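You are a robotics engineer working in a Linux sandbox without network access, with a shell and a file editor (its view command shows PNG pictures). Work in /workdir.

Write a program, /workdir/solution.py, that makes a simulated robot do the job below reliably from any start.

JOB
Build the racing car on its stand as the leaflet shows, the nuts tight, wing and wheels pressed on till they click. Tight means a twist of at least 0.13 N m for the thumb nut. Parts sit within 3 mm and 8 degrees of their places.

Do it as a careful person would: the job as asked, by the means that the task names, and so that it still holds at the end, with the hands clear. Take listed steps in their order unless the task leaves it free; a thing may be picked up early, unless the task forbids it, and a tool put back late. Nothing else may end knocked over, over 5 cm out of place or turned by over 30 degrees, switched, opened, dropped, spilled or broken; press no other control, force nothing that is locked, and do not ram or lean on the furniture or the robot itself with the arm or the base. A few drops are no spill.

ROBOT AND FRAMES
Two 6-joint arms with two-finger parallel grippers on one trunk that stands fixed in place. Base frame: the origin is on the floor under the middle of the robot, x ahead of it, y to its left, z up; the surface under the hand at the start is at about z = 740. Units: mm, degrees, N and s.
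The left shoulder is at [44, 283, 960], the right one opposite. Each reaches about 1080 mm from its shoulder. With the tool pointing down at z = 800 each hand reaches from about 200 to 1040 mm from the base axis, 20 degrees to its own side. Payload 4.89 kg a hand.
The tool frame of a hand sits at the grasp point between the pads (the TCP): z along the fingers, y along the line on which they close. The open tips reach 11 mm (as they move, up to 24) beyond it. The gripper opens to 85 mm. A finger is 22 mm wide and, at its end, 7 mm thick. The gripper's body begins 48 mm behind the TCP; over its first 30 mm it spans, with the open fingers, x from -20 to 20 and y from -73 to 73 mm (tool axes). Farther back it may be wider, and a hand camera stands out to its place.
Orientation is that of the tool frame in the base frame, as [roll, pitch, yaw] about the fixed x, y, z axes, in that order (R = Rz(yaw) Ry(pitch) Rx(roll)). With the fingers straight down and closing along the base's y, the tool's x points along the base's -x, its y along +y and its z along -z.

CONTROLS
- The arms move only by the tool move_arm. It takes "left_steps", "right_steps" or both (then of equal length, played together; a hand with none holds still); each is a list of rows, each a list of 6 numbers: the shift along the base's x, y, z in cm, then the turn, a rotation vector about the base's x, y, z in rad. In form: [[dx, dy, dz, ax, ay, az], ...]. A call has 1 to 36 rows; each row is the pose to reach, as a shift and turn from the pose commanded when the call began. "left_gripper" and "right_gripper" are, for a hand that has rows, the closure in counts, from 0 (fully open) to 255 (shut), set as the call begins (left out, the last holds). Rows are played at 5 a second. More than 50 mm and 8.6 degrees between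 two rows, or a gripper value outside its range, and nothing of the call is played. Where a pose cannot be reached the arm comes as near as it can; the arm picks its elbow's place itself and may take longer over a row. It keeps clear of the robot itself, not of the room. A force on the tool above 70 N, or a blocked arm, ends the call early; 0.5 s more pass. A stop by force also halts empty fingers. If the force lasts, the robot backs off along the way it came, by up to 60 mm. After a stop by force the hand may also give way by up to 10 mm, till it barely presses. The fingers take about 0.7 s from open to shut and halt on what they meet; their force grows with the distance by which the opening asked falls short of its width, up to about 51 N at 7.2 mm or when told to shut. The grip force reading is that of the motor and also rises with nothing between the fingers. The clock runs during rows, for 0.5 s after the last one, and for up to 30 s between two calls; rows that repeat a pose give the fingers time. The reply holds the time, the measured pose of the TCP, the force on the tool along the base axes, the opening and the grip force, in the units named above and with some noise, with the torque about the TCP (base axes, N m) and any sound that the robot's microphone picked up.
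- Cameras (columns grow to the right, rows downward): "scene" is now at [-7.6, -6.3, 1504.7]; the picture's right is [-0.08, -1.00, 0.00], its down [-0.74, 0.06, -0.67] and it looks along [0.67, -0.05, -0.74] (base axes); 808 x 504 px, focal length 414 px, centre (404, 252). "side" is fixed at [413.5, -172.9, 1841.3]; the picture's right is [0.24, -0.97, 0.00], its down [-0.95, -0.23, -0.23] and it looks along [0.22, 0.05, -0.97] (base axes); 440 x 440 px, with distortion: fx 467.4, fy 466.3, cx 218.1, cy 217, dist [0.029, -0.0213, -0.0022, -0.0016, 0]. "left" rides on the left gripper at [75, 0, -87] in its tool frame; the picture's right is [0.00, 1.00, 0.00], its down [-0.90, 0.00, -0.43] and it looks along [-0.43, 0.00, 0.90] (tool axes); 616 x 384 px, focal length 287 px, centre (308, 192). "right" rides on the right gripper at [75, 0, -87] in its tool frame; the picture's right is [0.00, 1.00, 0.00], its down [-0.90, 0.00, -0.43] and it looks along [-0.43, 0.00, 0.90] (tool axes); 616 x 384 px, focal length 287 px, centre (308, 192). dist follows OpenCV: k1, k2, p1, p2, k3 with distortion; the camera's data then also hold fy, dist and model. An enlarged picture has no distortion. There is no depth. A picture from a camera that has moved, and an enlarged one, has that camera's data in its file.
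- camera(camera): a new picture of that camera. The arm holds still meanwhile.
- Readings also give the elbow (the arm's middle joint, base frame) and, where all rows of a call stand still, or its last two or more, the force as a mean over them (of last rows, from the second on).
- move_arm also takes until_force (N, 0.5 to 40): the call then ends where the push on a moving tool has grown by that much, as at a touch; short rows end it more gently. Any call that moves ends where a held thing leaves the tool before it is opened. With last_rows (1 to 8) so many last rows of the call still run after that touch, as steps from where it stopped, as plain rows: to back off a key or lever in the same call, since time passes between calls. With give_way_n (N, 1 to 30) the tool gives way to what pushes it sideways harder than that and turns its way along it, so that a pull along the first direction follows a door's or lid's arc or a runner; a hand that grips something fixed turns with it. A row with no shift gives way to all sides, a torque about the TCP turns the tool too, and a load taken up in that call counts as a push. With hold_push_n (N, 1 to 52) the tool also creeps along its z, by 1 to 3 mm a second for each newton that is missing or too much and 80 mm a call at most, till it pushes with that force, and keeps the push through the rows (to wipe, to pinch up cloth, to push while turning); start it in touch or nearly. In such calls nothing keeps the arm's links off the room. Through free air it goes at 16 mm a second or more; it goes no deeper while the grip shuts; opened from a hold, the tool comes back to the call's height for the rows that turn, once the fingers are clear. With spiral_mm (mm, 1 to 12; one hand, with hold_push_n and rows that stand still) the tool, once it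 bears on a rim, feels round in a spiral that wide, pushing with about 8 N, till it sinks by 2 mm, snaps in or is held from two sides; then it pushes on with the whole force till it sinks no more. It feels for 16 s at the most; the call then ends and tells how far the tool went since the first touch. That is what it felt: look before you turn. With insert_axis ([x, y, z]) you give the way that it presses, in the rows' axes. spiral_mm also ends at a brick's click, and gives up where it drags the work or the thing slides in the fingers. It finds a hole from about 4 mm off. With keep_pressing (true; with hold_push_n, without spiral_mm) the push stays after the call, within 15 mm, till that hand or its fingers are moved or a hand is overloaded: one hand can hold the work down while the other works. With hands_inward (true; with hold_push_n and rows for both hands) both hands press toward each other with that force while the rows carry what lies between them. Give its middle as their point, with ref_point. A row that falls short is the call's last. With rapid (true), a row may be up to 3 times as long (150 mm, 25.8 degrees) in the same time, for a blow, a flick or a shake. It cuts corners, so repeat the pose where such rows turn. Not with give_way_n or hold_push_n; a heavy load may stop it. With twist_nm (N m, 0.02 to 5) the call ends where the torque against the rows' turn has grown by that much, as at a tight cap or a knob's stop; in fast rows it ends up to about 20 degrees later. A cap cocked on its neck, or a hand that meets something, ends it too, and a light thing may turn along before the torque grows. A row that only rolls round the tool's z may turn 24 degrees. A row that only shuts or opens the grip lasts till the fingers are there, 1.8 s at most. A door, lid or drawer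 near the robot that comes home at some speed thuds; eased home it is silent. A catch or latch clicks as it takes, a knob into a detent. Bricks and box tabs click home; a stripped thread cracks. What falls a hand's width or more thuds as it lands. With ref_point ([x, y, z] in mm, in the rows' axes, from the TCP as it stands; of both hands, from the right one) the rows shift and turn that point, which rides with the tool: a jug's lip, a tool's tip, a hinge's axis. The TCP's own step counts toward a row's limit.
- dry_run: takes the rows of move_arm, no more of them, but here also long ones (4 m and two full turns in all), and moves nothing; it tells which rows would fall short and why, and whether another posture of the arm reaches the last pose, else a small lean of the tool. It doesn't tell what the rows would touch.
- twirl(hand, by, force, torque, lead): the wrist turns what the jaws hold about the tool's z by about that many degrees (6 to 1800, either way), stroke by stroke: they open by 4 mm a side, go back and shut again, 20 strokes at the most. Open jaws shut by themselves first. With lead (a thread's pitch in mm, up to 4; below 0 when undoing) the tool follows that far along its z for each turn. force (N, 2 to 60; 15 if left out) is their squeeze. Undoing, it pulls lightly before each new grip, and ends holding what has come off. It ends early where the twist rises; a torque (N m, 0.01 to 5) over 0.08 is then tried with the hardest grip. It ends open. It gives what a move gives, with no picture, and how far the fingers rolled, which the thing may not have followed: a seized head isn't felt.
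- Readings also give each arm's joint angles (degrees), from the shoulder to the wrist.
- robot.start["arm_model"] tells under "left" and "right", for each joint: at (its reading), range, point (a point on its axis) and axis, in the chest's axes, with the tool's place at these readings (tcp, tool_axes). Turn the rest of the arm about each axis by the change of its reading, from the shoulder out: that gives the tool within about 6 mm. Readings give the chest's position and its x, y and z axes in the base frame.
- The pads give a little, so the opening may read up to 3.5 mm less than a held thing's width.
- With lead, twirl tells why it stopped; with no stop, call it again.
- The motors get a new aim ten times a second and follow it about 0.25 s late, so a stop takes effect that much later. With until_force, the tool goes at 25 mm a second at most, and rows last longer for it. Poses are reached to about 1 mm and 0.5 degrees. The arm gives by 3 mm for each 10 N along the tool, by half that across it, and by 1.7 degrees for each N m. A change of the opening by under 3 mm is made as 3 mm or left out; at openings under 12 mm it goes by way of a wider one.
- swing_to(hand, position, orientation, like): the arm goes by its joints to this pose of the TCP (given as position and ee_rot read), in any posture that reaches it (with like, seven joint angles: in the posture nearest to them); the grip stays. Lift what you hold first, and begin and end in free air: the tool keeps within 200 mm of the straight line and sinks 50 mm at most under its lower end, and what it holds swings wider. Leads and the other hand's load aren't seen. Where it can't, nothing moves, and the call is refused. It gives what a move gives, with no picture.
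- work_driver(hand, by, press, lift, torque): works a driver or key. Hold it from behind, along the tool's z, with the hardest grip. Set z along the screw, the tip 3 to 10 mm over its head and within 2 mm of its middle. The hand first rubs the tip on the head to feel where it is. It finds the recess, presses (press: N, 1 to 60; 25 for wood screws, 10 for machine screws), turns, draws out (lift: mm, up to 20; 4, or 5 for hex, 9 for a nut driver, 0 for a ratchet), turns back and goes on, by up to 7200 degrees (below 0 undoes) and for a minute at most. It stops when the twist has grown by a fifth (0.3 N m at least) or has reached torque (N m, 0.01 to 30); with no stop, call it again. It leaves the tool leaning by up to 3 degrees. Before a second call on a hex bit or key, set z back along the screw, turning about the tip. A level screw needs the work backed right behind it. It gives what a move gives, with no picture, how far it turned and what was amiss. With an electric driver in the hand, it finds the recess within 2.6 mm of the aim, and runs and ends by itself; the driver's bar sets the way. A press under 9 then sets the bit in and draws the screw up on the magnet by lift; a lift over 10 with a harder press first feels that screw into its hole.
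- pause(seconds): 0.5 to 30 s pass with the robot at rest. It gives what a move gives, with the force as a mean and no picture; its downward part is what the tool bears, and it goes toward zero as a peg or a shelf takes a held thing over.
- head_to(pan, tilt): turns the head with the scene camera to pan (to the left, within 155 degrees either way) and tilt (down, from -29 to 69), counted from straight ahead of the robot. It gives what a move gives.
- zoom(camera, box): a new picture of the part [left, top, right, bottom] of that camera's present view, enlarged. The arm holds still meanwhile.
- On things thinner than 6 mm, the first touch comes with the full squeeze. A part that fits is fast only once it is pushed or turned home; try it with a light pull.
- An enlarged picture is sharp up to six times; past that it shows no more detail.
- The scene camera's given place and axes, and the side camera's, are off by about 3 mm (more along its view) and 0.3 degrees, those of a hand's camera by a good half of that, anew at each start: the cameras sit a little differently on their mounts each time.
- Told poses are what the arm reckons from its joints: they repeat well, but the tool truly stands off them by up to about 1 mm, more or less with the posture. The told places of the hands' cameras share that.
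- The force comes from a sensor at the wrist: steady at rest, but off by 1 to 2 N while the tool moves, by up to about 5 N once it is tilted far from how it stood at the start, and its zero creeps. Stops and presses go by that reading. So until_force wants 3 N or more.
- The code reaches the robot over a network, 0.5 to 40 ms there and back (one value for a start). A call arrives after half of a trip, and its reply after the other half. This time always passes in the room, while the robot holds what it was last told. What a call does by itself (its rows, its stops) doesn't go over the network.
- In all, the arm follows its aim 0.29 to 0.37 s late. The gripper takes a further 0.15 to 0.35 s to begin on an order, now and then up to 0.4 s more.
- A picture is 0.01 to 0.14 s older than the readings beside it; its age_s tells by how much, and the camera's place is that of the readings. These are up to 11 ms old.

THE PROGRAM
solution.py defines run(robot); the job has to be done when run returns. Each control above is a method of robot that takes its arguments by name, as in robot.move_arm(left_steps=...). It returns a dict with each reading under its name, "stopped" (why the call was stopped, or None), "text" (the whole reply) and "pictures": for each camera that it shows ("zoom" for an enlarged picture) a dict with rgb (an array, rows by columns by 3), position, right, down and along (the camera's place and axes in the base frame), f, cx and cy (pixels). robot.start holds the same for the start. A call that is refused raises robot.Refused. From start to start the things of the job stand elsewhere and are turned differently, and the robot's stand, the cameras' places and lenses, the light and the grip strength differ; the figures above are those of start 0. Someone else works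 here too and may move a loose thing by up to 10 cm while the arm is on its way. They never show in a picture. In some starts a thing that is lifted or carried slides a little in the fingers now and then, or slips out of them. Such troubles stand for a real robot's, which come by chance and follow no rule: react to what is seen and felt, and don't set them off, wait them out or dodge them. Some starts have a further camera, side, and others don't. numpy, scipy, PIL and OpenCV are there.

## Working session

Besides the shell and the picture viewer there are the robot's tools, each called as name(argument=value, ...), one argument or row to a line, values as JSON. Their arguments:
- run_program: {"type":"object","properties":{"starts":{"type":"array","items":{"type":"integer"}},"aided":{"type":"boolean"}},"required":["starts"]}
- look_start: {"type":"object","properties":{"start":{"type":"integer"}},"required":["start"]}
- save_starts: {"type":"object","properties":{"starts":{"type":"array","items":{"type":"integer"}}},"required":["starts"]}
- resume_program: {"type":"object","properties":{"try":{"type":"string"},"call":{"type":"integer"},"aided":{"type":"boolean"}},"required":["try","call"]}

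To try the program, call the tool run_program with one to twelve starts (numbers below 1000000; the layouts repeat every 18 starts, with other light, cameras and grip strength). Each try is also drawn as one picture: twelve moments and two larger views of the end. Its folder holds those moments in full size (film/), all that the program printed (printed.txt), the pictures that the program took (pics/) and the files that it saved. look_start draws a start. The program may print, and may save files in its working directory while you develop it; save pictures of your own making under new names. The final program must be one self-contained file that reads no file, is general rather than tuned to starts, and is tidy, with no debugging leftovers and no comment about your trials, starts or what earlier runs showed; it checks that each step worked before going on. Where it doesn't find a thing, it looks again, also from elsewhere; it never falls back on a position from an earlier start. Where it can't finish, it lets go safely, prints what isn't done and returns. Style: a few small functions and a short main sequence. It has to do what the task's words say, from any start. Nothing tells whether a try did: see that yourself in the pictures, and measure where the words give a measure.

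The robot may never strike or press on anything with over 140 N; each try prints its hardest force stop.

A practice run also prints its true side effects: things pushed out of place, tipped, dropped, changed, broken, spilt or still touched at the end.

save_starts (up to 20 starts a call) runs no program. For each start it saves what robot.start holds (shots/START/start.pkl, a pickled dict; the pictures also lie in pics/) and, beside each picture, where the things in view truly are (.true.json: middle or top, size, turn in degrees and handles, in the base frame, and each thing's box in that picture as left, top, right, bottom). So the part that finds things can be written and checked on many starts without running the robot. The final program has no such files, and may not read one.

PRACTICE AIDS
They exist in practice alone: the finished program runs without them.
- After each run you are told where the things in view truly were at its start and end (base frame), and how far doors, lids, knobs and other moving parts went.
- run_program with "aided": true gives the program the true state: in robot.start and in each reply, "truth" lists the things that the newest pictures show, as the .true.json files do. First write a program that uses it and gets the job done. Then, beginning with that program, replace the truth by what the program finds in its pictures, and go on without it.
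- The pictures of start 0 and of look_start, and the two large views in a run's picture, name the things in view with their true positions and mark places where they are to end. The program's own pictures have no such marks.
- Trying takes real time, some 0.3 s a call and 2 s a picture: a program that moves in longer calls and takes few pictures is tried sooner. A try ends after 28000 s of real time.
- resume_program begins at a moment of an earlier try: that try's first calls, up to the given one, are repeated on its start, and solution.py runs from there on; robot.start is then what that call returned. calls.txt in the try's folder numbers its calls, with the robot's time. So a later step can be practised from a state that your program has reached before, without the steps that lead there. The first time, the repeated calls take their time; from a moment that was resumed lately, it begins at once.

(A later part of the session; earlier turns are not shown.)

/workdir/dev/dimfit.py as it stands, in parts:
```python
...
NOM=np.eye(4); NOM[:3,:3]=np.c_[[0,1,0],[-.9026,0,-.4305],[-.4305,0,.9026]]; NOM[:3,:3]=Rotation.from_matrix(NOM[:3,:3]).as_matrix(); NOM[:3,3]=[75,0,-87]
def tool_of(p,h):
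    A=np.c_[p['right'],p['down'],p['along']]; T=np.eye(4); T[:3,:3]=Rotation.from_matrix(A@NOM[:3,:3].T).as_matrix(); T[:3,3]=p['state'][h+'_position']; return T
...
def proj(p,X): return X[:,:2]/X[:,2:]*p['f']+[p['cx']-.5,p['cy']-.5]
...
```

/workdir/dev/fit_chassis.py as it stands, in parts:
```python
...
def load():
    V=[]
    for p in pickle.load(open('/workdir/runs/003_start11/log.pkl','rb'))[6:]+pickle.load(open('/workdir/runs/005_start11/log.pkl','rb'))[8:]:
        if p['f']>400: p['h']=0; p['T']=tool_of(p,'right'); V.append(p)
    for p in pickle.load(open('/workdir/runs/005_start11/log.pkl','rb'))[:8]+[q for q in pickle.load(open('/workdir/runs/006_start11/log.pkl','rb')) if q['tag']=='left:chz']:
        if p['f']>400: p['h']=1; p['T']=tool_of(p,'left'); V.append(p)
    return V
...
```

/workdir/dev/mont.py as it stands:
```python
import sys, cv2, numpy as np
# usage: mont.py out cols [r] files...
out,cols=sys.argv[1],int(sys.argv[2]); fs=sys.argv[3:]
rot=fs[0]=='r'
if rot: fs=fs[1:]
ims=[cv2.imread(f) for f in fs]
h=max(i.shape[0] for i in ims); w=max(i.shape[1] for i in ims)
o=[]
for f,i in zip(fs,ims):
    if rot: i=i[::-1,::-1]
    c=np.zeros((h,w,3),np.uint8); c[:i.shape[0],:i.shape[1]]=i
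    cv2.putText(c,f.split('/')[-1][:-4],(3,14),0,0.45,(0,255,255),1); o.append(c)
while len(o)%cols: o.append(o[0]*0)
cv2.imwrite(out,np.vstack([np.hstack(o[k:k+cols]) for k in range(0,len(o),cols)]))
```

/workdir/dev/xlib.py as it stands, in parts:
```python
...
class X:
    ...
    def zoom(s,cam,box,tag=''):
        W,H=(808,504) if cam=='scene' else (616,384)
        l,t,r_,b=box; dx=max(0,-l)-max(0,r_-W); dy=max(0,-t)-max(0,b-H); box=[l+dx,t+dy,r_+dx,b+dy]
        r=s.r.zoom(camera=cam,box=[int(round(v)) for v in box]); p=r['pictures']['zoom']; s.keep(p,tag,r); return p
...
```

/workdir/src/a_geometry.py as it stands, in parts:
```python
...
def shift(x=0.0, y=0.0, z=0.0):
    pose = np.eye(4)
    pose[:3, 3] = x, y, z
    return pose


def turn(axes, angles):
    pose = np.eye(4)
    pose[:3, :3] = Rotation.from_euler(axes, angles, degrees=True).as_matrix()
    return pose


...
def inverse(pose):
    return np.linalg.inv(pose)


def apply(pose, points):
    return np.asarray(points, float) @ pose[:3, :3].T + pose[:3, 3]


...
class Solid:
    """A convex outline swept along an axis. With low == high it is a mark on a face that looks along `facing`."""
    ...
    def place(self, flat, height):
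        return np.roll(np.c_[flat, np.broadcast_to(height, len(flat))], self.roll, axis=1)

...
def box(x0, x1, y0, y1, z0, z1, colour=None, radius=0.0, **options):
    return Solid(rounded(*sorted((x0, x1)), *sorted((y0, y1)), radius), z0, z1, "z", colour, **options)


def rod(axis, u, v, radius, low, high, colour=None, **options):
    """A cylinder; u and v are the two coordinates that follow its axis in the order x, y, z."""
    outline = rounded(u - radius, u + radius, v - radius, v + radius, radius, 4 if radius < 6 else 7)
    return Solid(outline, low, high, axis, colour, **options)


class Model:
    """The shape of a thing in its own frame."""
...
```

```bash
cd /workdir; R=$(ls -d runs/* | tail -1); echo $R; cat $R/printed.txt | cut -c1-420 | head -32
```

```text
runs/007_start11
STOP stopped in row 1 (right hand): the force on the tool changed by as much as was asked; the commanded pose now lies on the row's line, as far along as the tool got
tower [-112.6  -17.9  111.6] [-180.0, 0.2, 180.0] F [1.4, 0.1, 2.1] T [0.02, 0.02, 0.0] w 0.0 35.9 ["stopped in row 1 (right hand): the force on the tool changed by as much as was asked; the commanded pose now lies on the row's line, as far along as the tool got"]
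STOP stopped in row 2 (right hand): the force on the tool changed by as much as was asked; the commanded pose now lies on the row's line, as far along as the tool got
shock [-108.   -36.2  111.2] [-180.0, 0.1, 180.0] F [0.4, 0.0, 1.1] T [0.0, 0.01, 0.0] w 0.0 32.9 ["stopped in row 2 (right hand): the force on the tool changed by as much as was asked; the commanded pose now lies on the row's line, as far along as the tool got"]
STOP stopped in row 2 (right hand): the force on the tool changed by as much as was asked; the commanded pose now lies on the row's line, as far along as the tool got
axle [-100.3  -66.7   83. ] [-180.0, -0.3, -180.0] F [-1.8, -1.4, 4.3] T [0.05, 0.06, -0.01] w 0.0 33.0 ["stopped in row 2 (right hand): the force on the tool changed by as much as was asked; the commanded pose now lies on the row's line, as far along as the tool got"]
grip [-96.2 110.8  46.2] [-180.0, 0.1, -94.1] F [-0.3, 0.2, 0.8] T [-0.03, -0.07, -0.01] w 55.5 45.3 []
dict_keys(['stopped', 'text', 'taken', 'truth', 'pictures'])
before [-100.2  -86.7   66.4] [-180.0, -0.3, -90.0] F [0.6, 0.6, 0.0] T [-0.08, 0.08, -0.01] w 55.5 45.2 []
    [('racing wheel', [616.0, -177.0, 796.0], -172.0, 90), ('car chassis', [717.0, -90.0, 811.0], -90.0, 0)]
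push [-100.   -84.3   65.6] [180.0, 0.3, -90.0] F [0.4, 0.2, 0.4] T [-0.03, 0.04, 0.0] w 55.5 44.6 []
push [-100.6  -82.2   65.3] [180.0, -0.4, -90.1] F [-0.2, -3.9, 0.6] T [0.06, -0.04, -0.03] w 55.5 45.3 []
push [-100.5  -82.2   65.4] [179.9, -0.3, -90.2] F [-1.8, -11.6, -0.8] T [-0.05, -0.01, -0.04] w 55.5 44.9 []
push [-100.3  -82.3   65.5] [179.8, -0.2, -90.0] F [-3.5, -23.1, -1.6] T [-0.17, 0.06, -0.08] w 55.5 45.3 []
push [-100.1  -82.2   65.7] [179.7, -0.4, -90.0] F [-5.9, -31.4, -0.9] T [-0.22, 0.06, -0.08] w 55.5 44.7 []
    [('racing wheel', [617.0, -172.0, 795.0], -169.0, 89), ('car chassis', [717.0, -90.0, 811.0], -91.0, 0)]
    [('car chassis', [717.0, -90.0, 811.0], -91.0, 0)]
grip [ 109.3 -199.1   30.3] [179.8, -0.3, -177.4] F [0.2, -0.3, 0.5] T [0.04, 0.03, 0.01] w 10.0 46.0 []
before [124.    0.  133.1] [-179.9, 0.0, 180.0] F [-0.3, 0.1, 0.4] T [-0.02, -0.05, 0.01] w 10.0 45.8 []
push [124.3  -0.2 131.1] [179.9, 0.1, -180.0] F [0.2, -0.5, 2.5] T [0.08, -0.05, -0.01] w 10.0 45.8 []
push [123.8   0.  127.6] [179.9, 0.2, -180.0] F [0.9, -0.5, 2.9] T [0.08, -0.04, -0.01] w 10.0 46.1 []
push [1.249e+02 1.000e-01 1.256e+02] [179.9, 0.4, -180.0] F [2.6, -0.4, 4.6] T [0.03, -0.14, 0.02] w 10.0 45.7 []
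push [123.6   0.6 122.4] [-179.9, -0.4, 179.9] F [2.4, 0.2, 3.9] T [0.06, -0.11, -0.06] w 10.0 46.0 []
push [124.2  -0.2 119. ] [-179.9, -0.1, 179.8] F [2.0, -0.1, 4.7] T [0.04, -0.17, -0.04] w 10.0 45.8 []
push [124.1  -0.3 116.3] [-179.9, 0.2, -179.7] F [1.8, -0.1, 4.0] T [0.14, -0.08, -0.03] w 10.0 46.6 []
push [123.8   0.  112.7] [-179.8, 0.0, 179.9] F [2.0, 0.3, 3.6] T [-0.06, -0.08, 0.0] w 10.0 45.5 []
push [123.6   0.  109.7] [179.7, -0.3, -180.0] F [1.7, 0.0, 2.8] T [-0.06, -0.12, 0.04] w 10.0 45.9 []
push [ 1.241e+02 -1.000e-01  1.066e+02] [179.9, 0.0, -179.9] F [1.1, -1.0, 3.1] T [0.0, -0.17, 0.03] w 10.0 45.6 []
push [ 1.233e+02 -1.000e-01  1.031e+02] [179.9, 0.0, -179.9] F [0.9, -0.9, 2.6] T [0.02, -0.13, 0.03] w 10.0 46.0 []
    [('rear wing', [847.0, -90.0, 823.0], -90.0, 0), ('car chassis', [730.0, -89.0, 828.0], -91.0, 21)]
    [('rear wing', [826.0, -95.0, 811.0], -94.0, 15), ('car chassis', [753.0, -89.0, 812.0], -93.0, 2)]
STOP stopped in row 4 (right hand): the held thing left the tool; the commanded pose is now the measured one
```

```bash
cd /workdir; R=runs/007_start11; F=$(ls $R/pics/*.png | grep -v /000_); python3 dev/mont.py /tmp/b.png 3 $(echo "$F" | sed -n '1,2p;5,11p'); python3 -c "
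import cv2; i=cv2.imread('/tmp/b.png'); cv2.imwrite('/tmp/b.png',cv2.resize(i,None,fx=.7,fy=.7,interpolation=cv2.INTER_AREA))"
```

```text
(no output)
```

View /tmp/b.png

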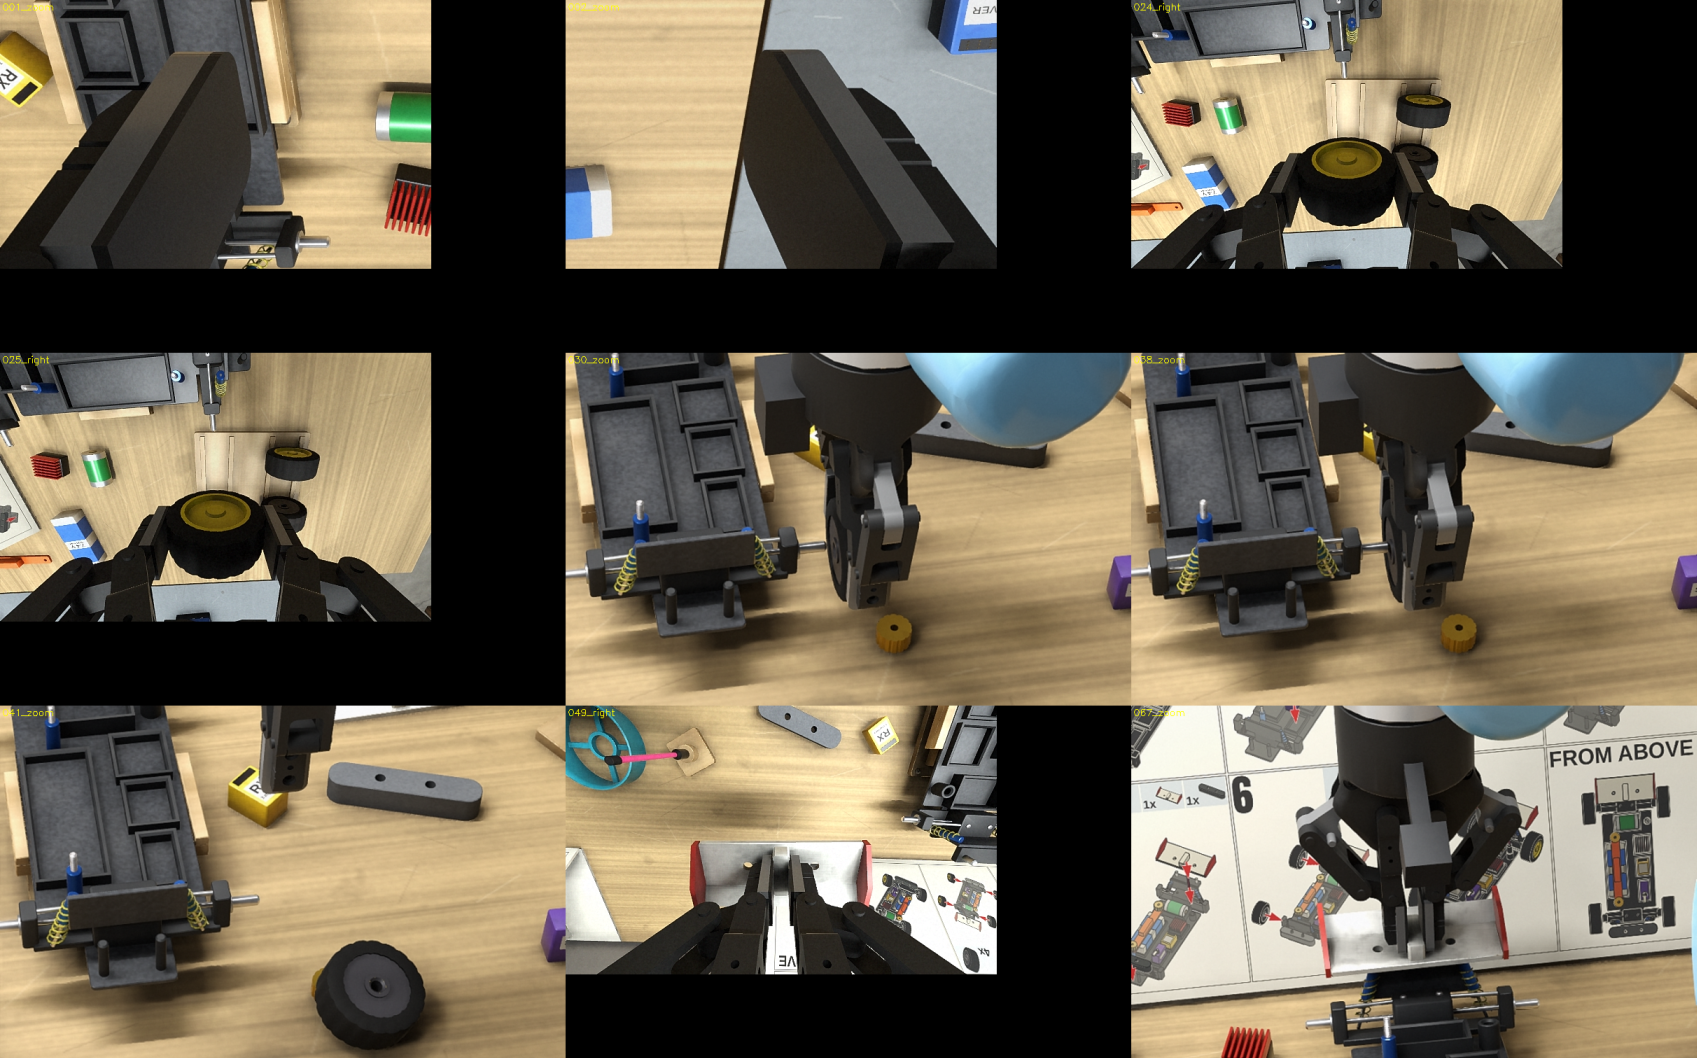

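```bash
cd /workdir
cat > src/b_models.py <<'EOF'


# ---------------------------------------------------------------- the kit

BOTH = (-1, 1)


def pocket(x, y, half_x, half_y, top):
    """A walled recess on the deck for a part of this half length and half width."""
    a, b = half_x + 0.45, half_y + 0.45
    rims = [box(x - a - w, x + a + w, y - b - w, y + b + w, z, z) for w, z in
            ((3.1, top), (3.1, 43), (0, 43), (0, top - 1.15))]
    ends = [box(x + s * (a + 0.1), x + s * (a + 3), y - b - 3, y + b + 3, 43, top - 1.15, edges=False) for s in BOTH]
    sides = [box(x - a, x + a, y + s * (b + 0.1), y + s * (b + 3), 43, top - 1.15, edges=False) for s in BOTH]
    return rims + ends + sides


def axle_unit(s):
    """Gearbox, shock tower, hubs and axles at the front (-1) or the rear (1)."""
    solids = [box(s * 88.3, s * 111.4, -17.6, 17.6, 43, 67.4, "dark", 2),
              box(s * 91.1, s * 108.8, -49.8, 49.8, 43, 47.1, "dark", 1),
              box(s * 111.8, s * 114.3, -30.8, 30.8, 63.5, 87.4, "dark"),
              box(s * 97, s * 103, -47, 47, 53, 65, edges=False)]
    for t in BOTH:
        solids += [box(s * 93, s * 106.9, t * 46.5, t * 55.4, 44.1, 66.6, "dark", 2),
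                   rod("y", 55.9, s * 100, 3, t * 55.4, t * 70.5), rod("z", s * 100.1, t * 11, 1.65, 67.7, 67.7),
                   Solid([(t * 23, 84), (t * 31, 85), (t * 46, 49), (t * 37, 47)], s * 103, s * 112, "x", edges=False)]
    return solids


# The chassis's frame lies on the table under the middle of the stand, with x towards the car's rear.
STUDS = ((-73, 24), (45, 24))
CHASSIS = Model(
    box(-87.8, 87.8, -45.6, 45.6, 40, 43, "dark", 3), box(-136.7, -87.8, -22.8, 22.8, 40, 43, "dark", 2),
    box(87.8, 114, -22.8, 22.8, 40, 43, edges=False), box(114.2, 129.8, -29, 29, 86.5, 89.8, "dark", 1),
    *pocket(-14, 24, 48, 17, 49.8), *pocket(-56, -25, 17, 8, 49.8), *pocket(-12, -25, 15, 11, 49.8),
    *pocket(28, -25, 15, 13, 49.8), *pocket(70, 0, 13, 22, 55.8), *axle_unit(-1), *axle_unit(1),
    rod("z", 69, -37, 6.45, 43, 58.6), *[rod("z", x, y, 4.1, 43, 64.9) for x, y in STUDS],
    *[rod("z", x, y, 1.95, 64.9, 76) for x, y in STUDS], *[rod("z", 124, s * 22, 2.75, 89.8, 100) for s in BOTH],
    *[rod("z", -128, s * 15, 2.75, 43, 66) for s in BOTH], spacing=2.5)
STAND = Model(box(-60.4, 60.4, -48, 48, 0, 8), box(-47, 47, -36, 36, 8, 40), box(-35, 35, -54.5, 54.5, 28, 42.5))
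LEAFLET = Model(Solid([(0, 200), (268, 345), (268, 356), (0, 356)], -188, 188, "y"))
BOARD = Model(box(-62, 62, -70, 70, 0, 12))
BLOCK = Model(box(-22, 22, -22, 22, 0, 8, radius=12), rod("z", 0, 0, 8, 8, 22))

# A part's frame has the chassis's axes once the part is in place.
CONTROLLER = Model(box(-14.95, 14.95, -12.9, 12.9, 0, 14, "dark", 1.5),
                   *[box(-13.65, 13.65, k * 3.84 - 0.9, k * 3.84 + 0.9, 14, 22.75, "red") for k in range(-3, 4)])
RECEIVER = Model(box(-14.85, 14.85, -10.85, 10.85, 0, 18.45, "yellow", 1.5),
                 box(8.5, 13.6, -8.55, 8.55, 18.75, 18.75, "dark"), box(-12, 5.1, -8.55, 8.55, 18.5, 18.5, "white"))
SERVO = Model(box(-16.95, 16.95, -7.9, 7.9, 0, 27.5, "purple", 1.5), rod("z", -8, 0, 5.3, 27.5, 31, "dark"),
              box(-22.9, -2.9, -3.1, 3.1, 31, 33.3, "white", 2.8))
MOTOR = Model(rod("y", 13, 0, 12.9, -20.65, 20.65, "metal"), rod("y", 13, 0, 13.05, -13.8, 13.8, "green"),
              rod("y", 13, 0, 4.2, -22, 22))
BATTERY = Model(box(-47.8, 47.8, -16.85, 16.85, 0, 21.9, "white", 2),
                *[box(s * 7.4, s * 36.6, -16.95, 16.95, 1.5, 22, "blue") for s in BOTH])
STRAP = Model(box(-66, 66, -8, 8, 0, 3.2, "orange", 3), box(-21.8, 21.8, -5.8, 5.8, 3.2, 14.5, "orange", 1.5),
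              *[rod("z", s * 59, 0, 2.55, 3.2, 3.2) for s in BOTH])
NUT = Model(rod("z", 0, 0, 9.45, 2.9, 12.9, "yellow"), rod("z", 0, 0, 6, 0, 2.9, edges=False),
            rod("z", 0, 0, 2.2, 12.95, 12.95, "dark"), spacing=1.0)
AERIAL = Model(rod("z", 0, 0, 3, 0, 16, "dark"), rod("z", 0, 0, 4.9, 16, 34, "dark"),
               rod("z", 0, 0, 2.5, 34, 112, "pink"), rod("z", 0, 0, 3.2, 112, 120, "dark"))
WING = Model(box(-17, 15, -52, 52, 0, 4, "white"), box(-14.8, 14.7, -4.85, 4.85, 4, 16, "white", 1),
             Solid([(0, 15), (4, 15), (12, 27.6), (9, 27.6)], -52, 52, "y", "white"),
             *[Solid([(0, -17), (7.2, -17), (20.1, 6.1), (20.1, 29), (0, 29)], s * 52, s * 55, "y", "red")
               for s in BOTH], *[rod("z", 0, s * 22, 3.1, 4, 4) for s in BOTH])
BUMPER = Model(box(-10, 10, -46, 46, 0, 16.35, "grey", 9), *[rod("z", 0, s * 15, 3.2, 16.4, 16.4) for s in BOTH])
WHEEL = Model(rod("y", 0, 0, 27.7, -10.3, 10.3, "dark"), rod("y", 0, 0, 25.9, -11.9, 11.9, "dark"),
              rod("y", 0, 0, 18.9, -11.95, -11.95, "yellow", facing=-1), rod("y", 0, 0, 18.9, 11.95, 11.95, "dark"))


# ---------------------------------------------------------------- the gripper

WIDEST = 85.2
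CAMERA = shift(75, 0, -87) @ turn("zy", (90, -25.5))


def tip(opening):
    """How far the finger tips reach beyond the tool's origin."""
    return np.sqrt(57.5 ** 2 - (opening / 2 - 5.5) ** 2) - 33


@lru_cache(None)
def gripper(opening):
    inner, end, shut = opening / 2, tip(opening), 1 - opening / WIDEST
    knuckle = (70 - 8 * shut ** 2, -92 + 25 * shut)
    solids = [Solid([(-20, -48), (20, -48), (43, -80), (43, -100), (-43, -100), (-43, -80)], -20, 20, "x"),
              rod("z", 0, 0, 38, -205, -98), box(-54, -30, -17, 17, -123, -81), box(30, 70, -6, 6, -127, -100)]
    for s in BOTH:
        links = [(inner, end - 38), (inner + 13, end - 37), (inner + 31, end - 44), (knuckle[0] + 1, knuckle[1] + 4),
                 (knuckle[0] - 5, knuckle[1] - 5), (14, -86), (8, -80)]
        solids += [box(-11, 11, s * inner, s * (inner + 7.5), end - 37.5, end),
                   box(-7.5, 7.5, s * (inner + 7), s * (inner + 13.5), end - 40, end - 6),
                   Solid([(s * y, z) for y, z in links], -17, 17, "x")]
    return Model(*solids)
EOF
cat > /tmp/c.py <<'EOF'
import sys,json,glob; sys.path.insert(0,'dev')
from dimfit import *
exec(open('src/b_models.py').read())
print(np.abs(CAMERA-NOM).max())
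L=pickle.load(open('runs/003_start11/log.pkl','rb'))
print([t for t in L[6]['truth'] if t['name']=='leaflet'])
M={'finned controller':(CONTROLLER,90,0),'small receiver':(RECEIVER,90,0),'steering servo':(SERVO,90,3),'car motor':(MOTOR,90,0),'car battery':(BATTERY,90,0),'battery strap':(STRAP,90,0),'thumb nut':(NUT,0,0),'rear wing':(WING,90,-6),'front bumper':(BUMPER,90,0),'aerial tube':(AERIAL,0,0),'racing wheel':(WHEEL,180,0)}
def truth_pose(t):
    m,dy,dx=M[t['name']]; z={'aerial tube':748,'racing wheel':776}.get(t['name'],740)
    return m,shift(*t['centre'][:2],z)@turn('z',t['yaw']+dy)@shift(dx,0,0)
S={}
for s in range(18):
    st=pickle.load(open(f'shots/{s}/start.pkl','rb'))
    for h in('left','right'):
        p=st['pictures'][h]; p['state']=st; C=inverse(tool_of(p,h)@NOM); im=p['rgb']
        hsv=cv2.cvtColor(im,cv2.COLOR_RGB2HSV)[:230]; k=(hsv[...,0]>10)&(hsv[...,0]<30)&(hsv[...,1]>50)&(hsv[...,1]<170)&(hsv[...,2]>70)
        wood=np.median(im[:230][k],0); print(s,h,wood.astype(int),round(k.mean(),2),end=' | ') if s<9 else 0
        lab={}
        ids=np.zeros(im.shape[:2],np.uint8); names=[None]
        for t in json.load(open(f'shots/{s}/pics/000_{h}.true.json'))['things']:
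            if t['name'] not in M: continue
            m,P=truth_pose(t)
            for so in m.solids:
                if so.high==so.low and ((inverse(C@P)[:3,3]-so.corners[0])@so.up)*so.facing<0: continue
                uv=proj(p,apply(C@P,so.corners)); names.append((t['name'],so.colour)); cv2.fillConvexPoly(ids,cv2.convexHull(uv.round().astype(np.int32)),len(names)-1)
        cov=np.zeros_like(ids)
        for so in gripper(85).bodies[4:]:
            X=apply(inverse(NOM),so.corners); X[:,2]=np.maximum(X[:,2],5); cv2.fillConvexPoly(cov,cv2.convexHull(proj(p,X).round().astype(np.int32)),1)
        for n in set(names[1:]):
            k=np.isin(ids,[i for i,q in enumerate(names) if q==n])&(cov==0)
            k=cv2.erode(k.astype(np.uint8),np.ones((3,3)))>0
            S.setdefault(n,[]).append(im[k]/wood*[190,160,105])
        S.setdefault(('wood',''),[]).append(im[:230][(hsv[...,0]>5)&(hsv[...,0]<35)&(hsv[...,1]>30)][::50]/wood*[190,160,105])
print()
for n in sorted(S,key=str):
    a=np.vstack(S[n]).astype(np.float32)
    if len(a)<20: continue
    hsv=cv2.cvtColor(a[None]/255,cv2.COLOR_RGB2HSV)[0]; hu=hsv[:,0]
    if n[1] in('red','pink','orange'): hu=(hu+180)%360-180
    q=[10,25,50,75,90]; print(n,len(a),'H',np.percentile(hu,q).round(),'S',np.percentile(hsv[:,1],q).round(2),'V',np.percentile(hsv[:,2],q).round(2))
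EOF
python3 /tmp/c.py
```

```text
1.4758164085360015e-05
[{'name': 'leaflet', 'centre': [994.0, -90.0, 873.0], 'size': [420.0, 193.0, 265.0], 'yaw': -90.0, 'tilt': 0, 'foot_top_z': [740.0, 1005.0]}]
0 left [177 147 103] 0.57 | 0 right [201 171 121] 0.72 | 1 left [180 155 116] 0.55 | 1 right [166 138 101] 0.81 | 2 left [173 149 110] 0.5 | 2 right [146 121  87] 0.7 | 3 left [191 160 108] 0.58 | 3 right [189 157 106] 0.78 | 4 left [158 131  90] 0.58 | 4 right [182 156 114] 0.87 | 5 left [138 122  94] 0.58 | 5 right [164 144 109] 0.66 | 6 left [179 148  99] 0.55 | 6 right [150 125  85] 0.86 | 7 left [170 150 104] 0.57 | 7 right [174 144 100] 0.76 | 8 left [184 157 111] 0.57 | 8 right [195 170 125] 0.69 | 
('aerial tube', 'dark') 1069 H [26. 34. 37. 38. 40.] S [0.39 0.43 0.52 0.65 0.91] V [0.1  0.16 0.31 0.55 0.74]
('aerial tube', 'pink') 1075 H [-3.  3. 11. 22. 32.] S [0.43 0.46 0.52 0.59 0.66] V [0.45 0.53 0.64 0.78 0.86]
('battery strap', 'orange') 17859 H [19. 20. 22. 24. 27.] S [0.55 0.64 0.73 0.8  0.86] V [0.52 0.77 0.96 1.01 1.07]
('battery strap', None) 73 H [16. 20. 22. 24. 24.] S [0.59 0.66 0.77 0.84 0.94] V [0.4  0.63 0.76 0.94 1.02]
('car battery', 'blue') 24772 H [ 52. 210. 215. 216. 219.] S [0.11 0.28 0.51 0.61 0.65] V [0.38 0.75 0.83 0.9  0.97]
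('car battery', 'white') 6829 H [37. 41. 49. 55. 68.] S [0.09 0.12 0.15 0.31 0.44] V [0.38 0.53 0.9  0.99 1.04]
('car motor', 'green') 5059 H [ 40.  65. 109. 126. 129.] S [0.3  0.43 0.57 0.65 0.69] V [0.28 0.37 0.45 0.52 0.62]
('car motor', 'metal') 879 H [37. 38. 39. 43. 53.] S [0.14 0.23 0.37 0.45 0.5 ] V [0.38 0.42 0.49 0.61 0.74]
('car motor', None) 4087 H [ 39.  55. 126. 129. 130.] S [0.11 0.23 0.47 0.65 0.69] V [0.41 0.47 0.56 0.92 1.03]
('finned controller', 'dark') 2394 H [19. 30. 36. 39. 58.] S [0.1  0.44 0.58 0.74 0.91] V [0.07 0.09 0.13 0.28 0.49]
('finned controller', 'red') 8839 H [ 2.  5.  7. 14. 35.] S [0.22 0.5  0.75 0.87 1.  ] V [0.2  0.34 0.49 0.65 0.81]
('front bumper', 'grey') 29925 H [38. 44. 57. 67. 77.] S [0.06 0.07 0.09 0.17 0.36] V [0.17 0.26 0.43 0.49 0.53]
('front bumper', None) 388 H [ 35.  51.  64.  81. 155.] S [0.04 0.06 0.08 0.09 0.17] V [0.03 0.12 0.27 0.43 0.52]
('racing wheel', 'dark') 86929 H [30. 35. 39. 45. 52.] S [0.14 0.17 0.22 0.41 0.58] V [0.08 0.11 0.15 0.18 0.23]
('racing wheel', 'yellow') 8374 H [41. 43. 44. 47. 50.] S [0.73 0.84 0.89 0.93 0.97] V [0.32 0.37 0.44 0.52 0.67]
('rear wing', 'red') 7936 H [ 7.  8. 13. 27. 42.] S [0.17 0.4  0.62 0.77 0.85] V [0.24 0.43 0.56 0.73 0.88]
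('rear wing', 'white') 36040 H [44. 47. 52. 56. 68.] S [0.08 0.11 0.14 0.16 0.19] V [0.66 0.88 0.97 1.04 1.1 ]
('rear wing', None) 162 H [40. 44. 48. 53. 59.] S [0.11 0.14 0.17 0.2  0.33] V [0.43 0.54 0.72 0.98 1.06]
('small receiver', 'dark') 457 H [41. 43. 47. 51. 59.] S [0.09 0.23 0.45 0.6  0.81] V [0.19 0.34 0.47 0.72 0.93]
('small receiver', 'white') 2476 H [45. 48. 53. 60. 71.] S [0.08 0.1  0.15 0.2  0.31] V [0.24 0.64 0.91 1.   1.07]
('small receiver', 'yellow') 3243 H [36. 38. 42. 45. 66.] S [0.08 0.36 0.77 0.89 0.93] V [0.18 0.27 0.41 0.58 0.75]
('steering servo', 'dark') 25 H [264. 268. 270. 278. 304.] S [0.18 0.18 0.47 0.51 0.61] V [0.12 0.17 0.26 0.43 0.57]
('steering servo', 'purple') 7879 H [ 26.  38. 270. 280. 313.] S [0.22 0.29 0.39 0.47 0.51] V [0.21 0.29 0.45 0.63 0.72]
('steering servo', 'white') 945 H [ 39.  44.  51.  69. 276.] S [0.06 0.09 0.14 0.18 0.23] V [0.53 0.78 0.96 1.06 1.11]
('thumb nut', 'dark') 53 H [30. 41. 45. 51. 54.] S [0.14 0.29 0.77 0.92 1.  ] V [0.12 0.24 0.41 0.78 0.97]
('thumb nut', 'yellow') 1781 H [38. 40. 42. 48. 56.] S [0.14 0.35 0.62 0.76 0.81] V [0.18 0.37 0.55 0.93 1.04]
('thumb nut', None) 1575 H [35. 36. 41. 47. 60.] S [0.11 0.34 0.75 0.86 0.92] V [0.17 0.34 0.46 0.83 1.02]
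('wood', '') 75588 H [37. 38. 39. 40. 41.] S [0.4  0.43 0.44 0.47 0.49] V [0.47 0.64 0.74 0.81 0.87]
```

```bash
cd /workdir && ls -la . src dev runs shots/0 shots/0/pics
```

```text
.:
total 44
drwxr-xr-x  8 agent agent 4096 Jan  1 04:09 .
drwxr-xr-x 22 root  root  4096 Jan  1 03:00 ..
drwxr-xr-x  2 agent agent 4096 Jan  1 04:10 dev
drwxr-xr-x  2 agent agent 4096 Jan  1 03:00 pics
drwxr-xr-x  8 agent agent 4096 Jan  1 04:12 runs
drwxr-xr-x 20 agent agent 4096 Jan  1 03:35 shots
-rw-r--r--  1 agent agent 5626 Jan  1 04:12 solution.py
drwxr-xr-x  2 agent agent 4096 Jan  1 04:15 src
drwxr-xr-x  3 agent agent 4096 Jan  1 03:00 start0

dev:
total 40
drwxr-xr-x 2 agent agent 4096 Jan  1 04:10 .
drwxr-xr-x 8 agent agent 4096 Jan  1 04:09 ..
-rw-r--r-- 1 agent agent 1822 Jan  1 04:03 ba.py
-rw-r--r-- 1 agent agent 5373 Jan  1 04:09 dimfit.py
-rw-r--r-- 1 agent agent 3237 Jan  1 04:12 e1.py
-rw-r--r-- 1 agent agent 3155 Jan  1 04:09 fit_chassis.py
-rw-r--r-- 1 agent agent 3493 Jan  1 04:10 fit_parts.py
-rw-r--r-- 1 agent agent  571 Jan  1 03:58 mont.py
-rw-r--r-- 1 agent agent 2389 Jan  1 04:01 xlib.py

runs:
total 32
drwxr-xr-x 8 agent agent 4096 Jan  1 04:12 .
drwxr-xr-x 8 agent agent 4096 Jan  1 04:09 ..
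drwxr-xr-x 4 agent agent 4096 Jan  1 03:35 002_start0
drwxr-xr-x 4 agent agent 4096 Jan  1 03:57 003_start11
drwxr-xr-x 4 agent agent 4096 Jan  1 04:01 004_start11
drwxr-xr-x 4 agent agent 4096 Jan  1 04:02 005_start11
drwxr-xr-x 4 agent agent 4096 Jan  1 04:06 006_start11
drwxr-xr-x 4 agent agent 4096 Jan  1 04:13 007_start11

shots/0:
total 3164
drwxr-xr-x  3 agent agent    4096 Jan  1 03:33 .
drwxr-xr-x 20 agent agent    4096 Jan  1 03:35 ..
drwxr-xr-x  2 agent agent    4096 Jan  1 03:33 pics
-rw-r--r--  1 agent agent 3226935 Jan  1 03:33 start.pkl

shots/0/pics:
total 1660
drwxr-xr-x 2 agent agent   4096 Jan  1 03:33 .
drwxr-xr-x 3 agent agent   4096 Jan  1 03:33 ..
-rw-r--r-- 1 agent agent    192 Jan  1  1970 000_left.json
-rw-r--r-- 1 agent agent 337418 Jan  1  1970 000_left.png
-rw-r--r-- 1 agent agent   2586 Jan  1  1970 000_left.true.json
-rw-r--r-- 1 agent agent    193 Jan  1  1970 000_right.json
-rw-r--r-- 1 agent agent 395478 Jan  1  1970 000_right.png
-rw-r--r-- 1 agent agent   2570 Jan  1  1970 000_right.true.json
-rw-r--r-- 1 agent agent    195 Jan  1  1970 000_scene.json
-rw-r--r-- 1 agent agent 584342 Jan  1  1970 000_scene.png
-rw-r--r-- 1 agent agent   2779 Jan  1  1970 000_scene.true.json
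-rw-r--r-- 1 agent agent    275 Jan  1  1970 000_side.json
-rw-r--r-- 1 agent agent 332614 Jan  1  1970 000_side.png
-rw-r--r-- 1 agent agent   2775 Jan  1  1970 000_side.true.json

src:
total 24
drwxr-xr-x 2 agent agent 4096 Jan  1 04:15 .
drwxr-xr-x 8 agent agent 4096 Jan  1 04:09 ..
-rw-r--r-- 1 agent agent 6559 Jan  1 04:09 a_geometry.py
-rw-r--r-- 1 agent agent 5886 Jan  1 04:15 b_models.py
```

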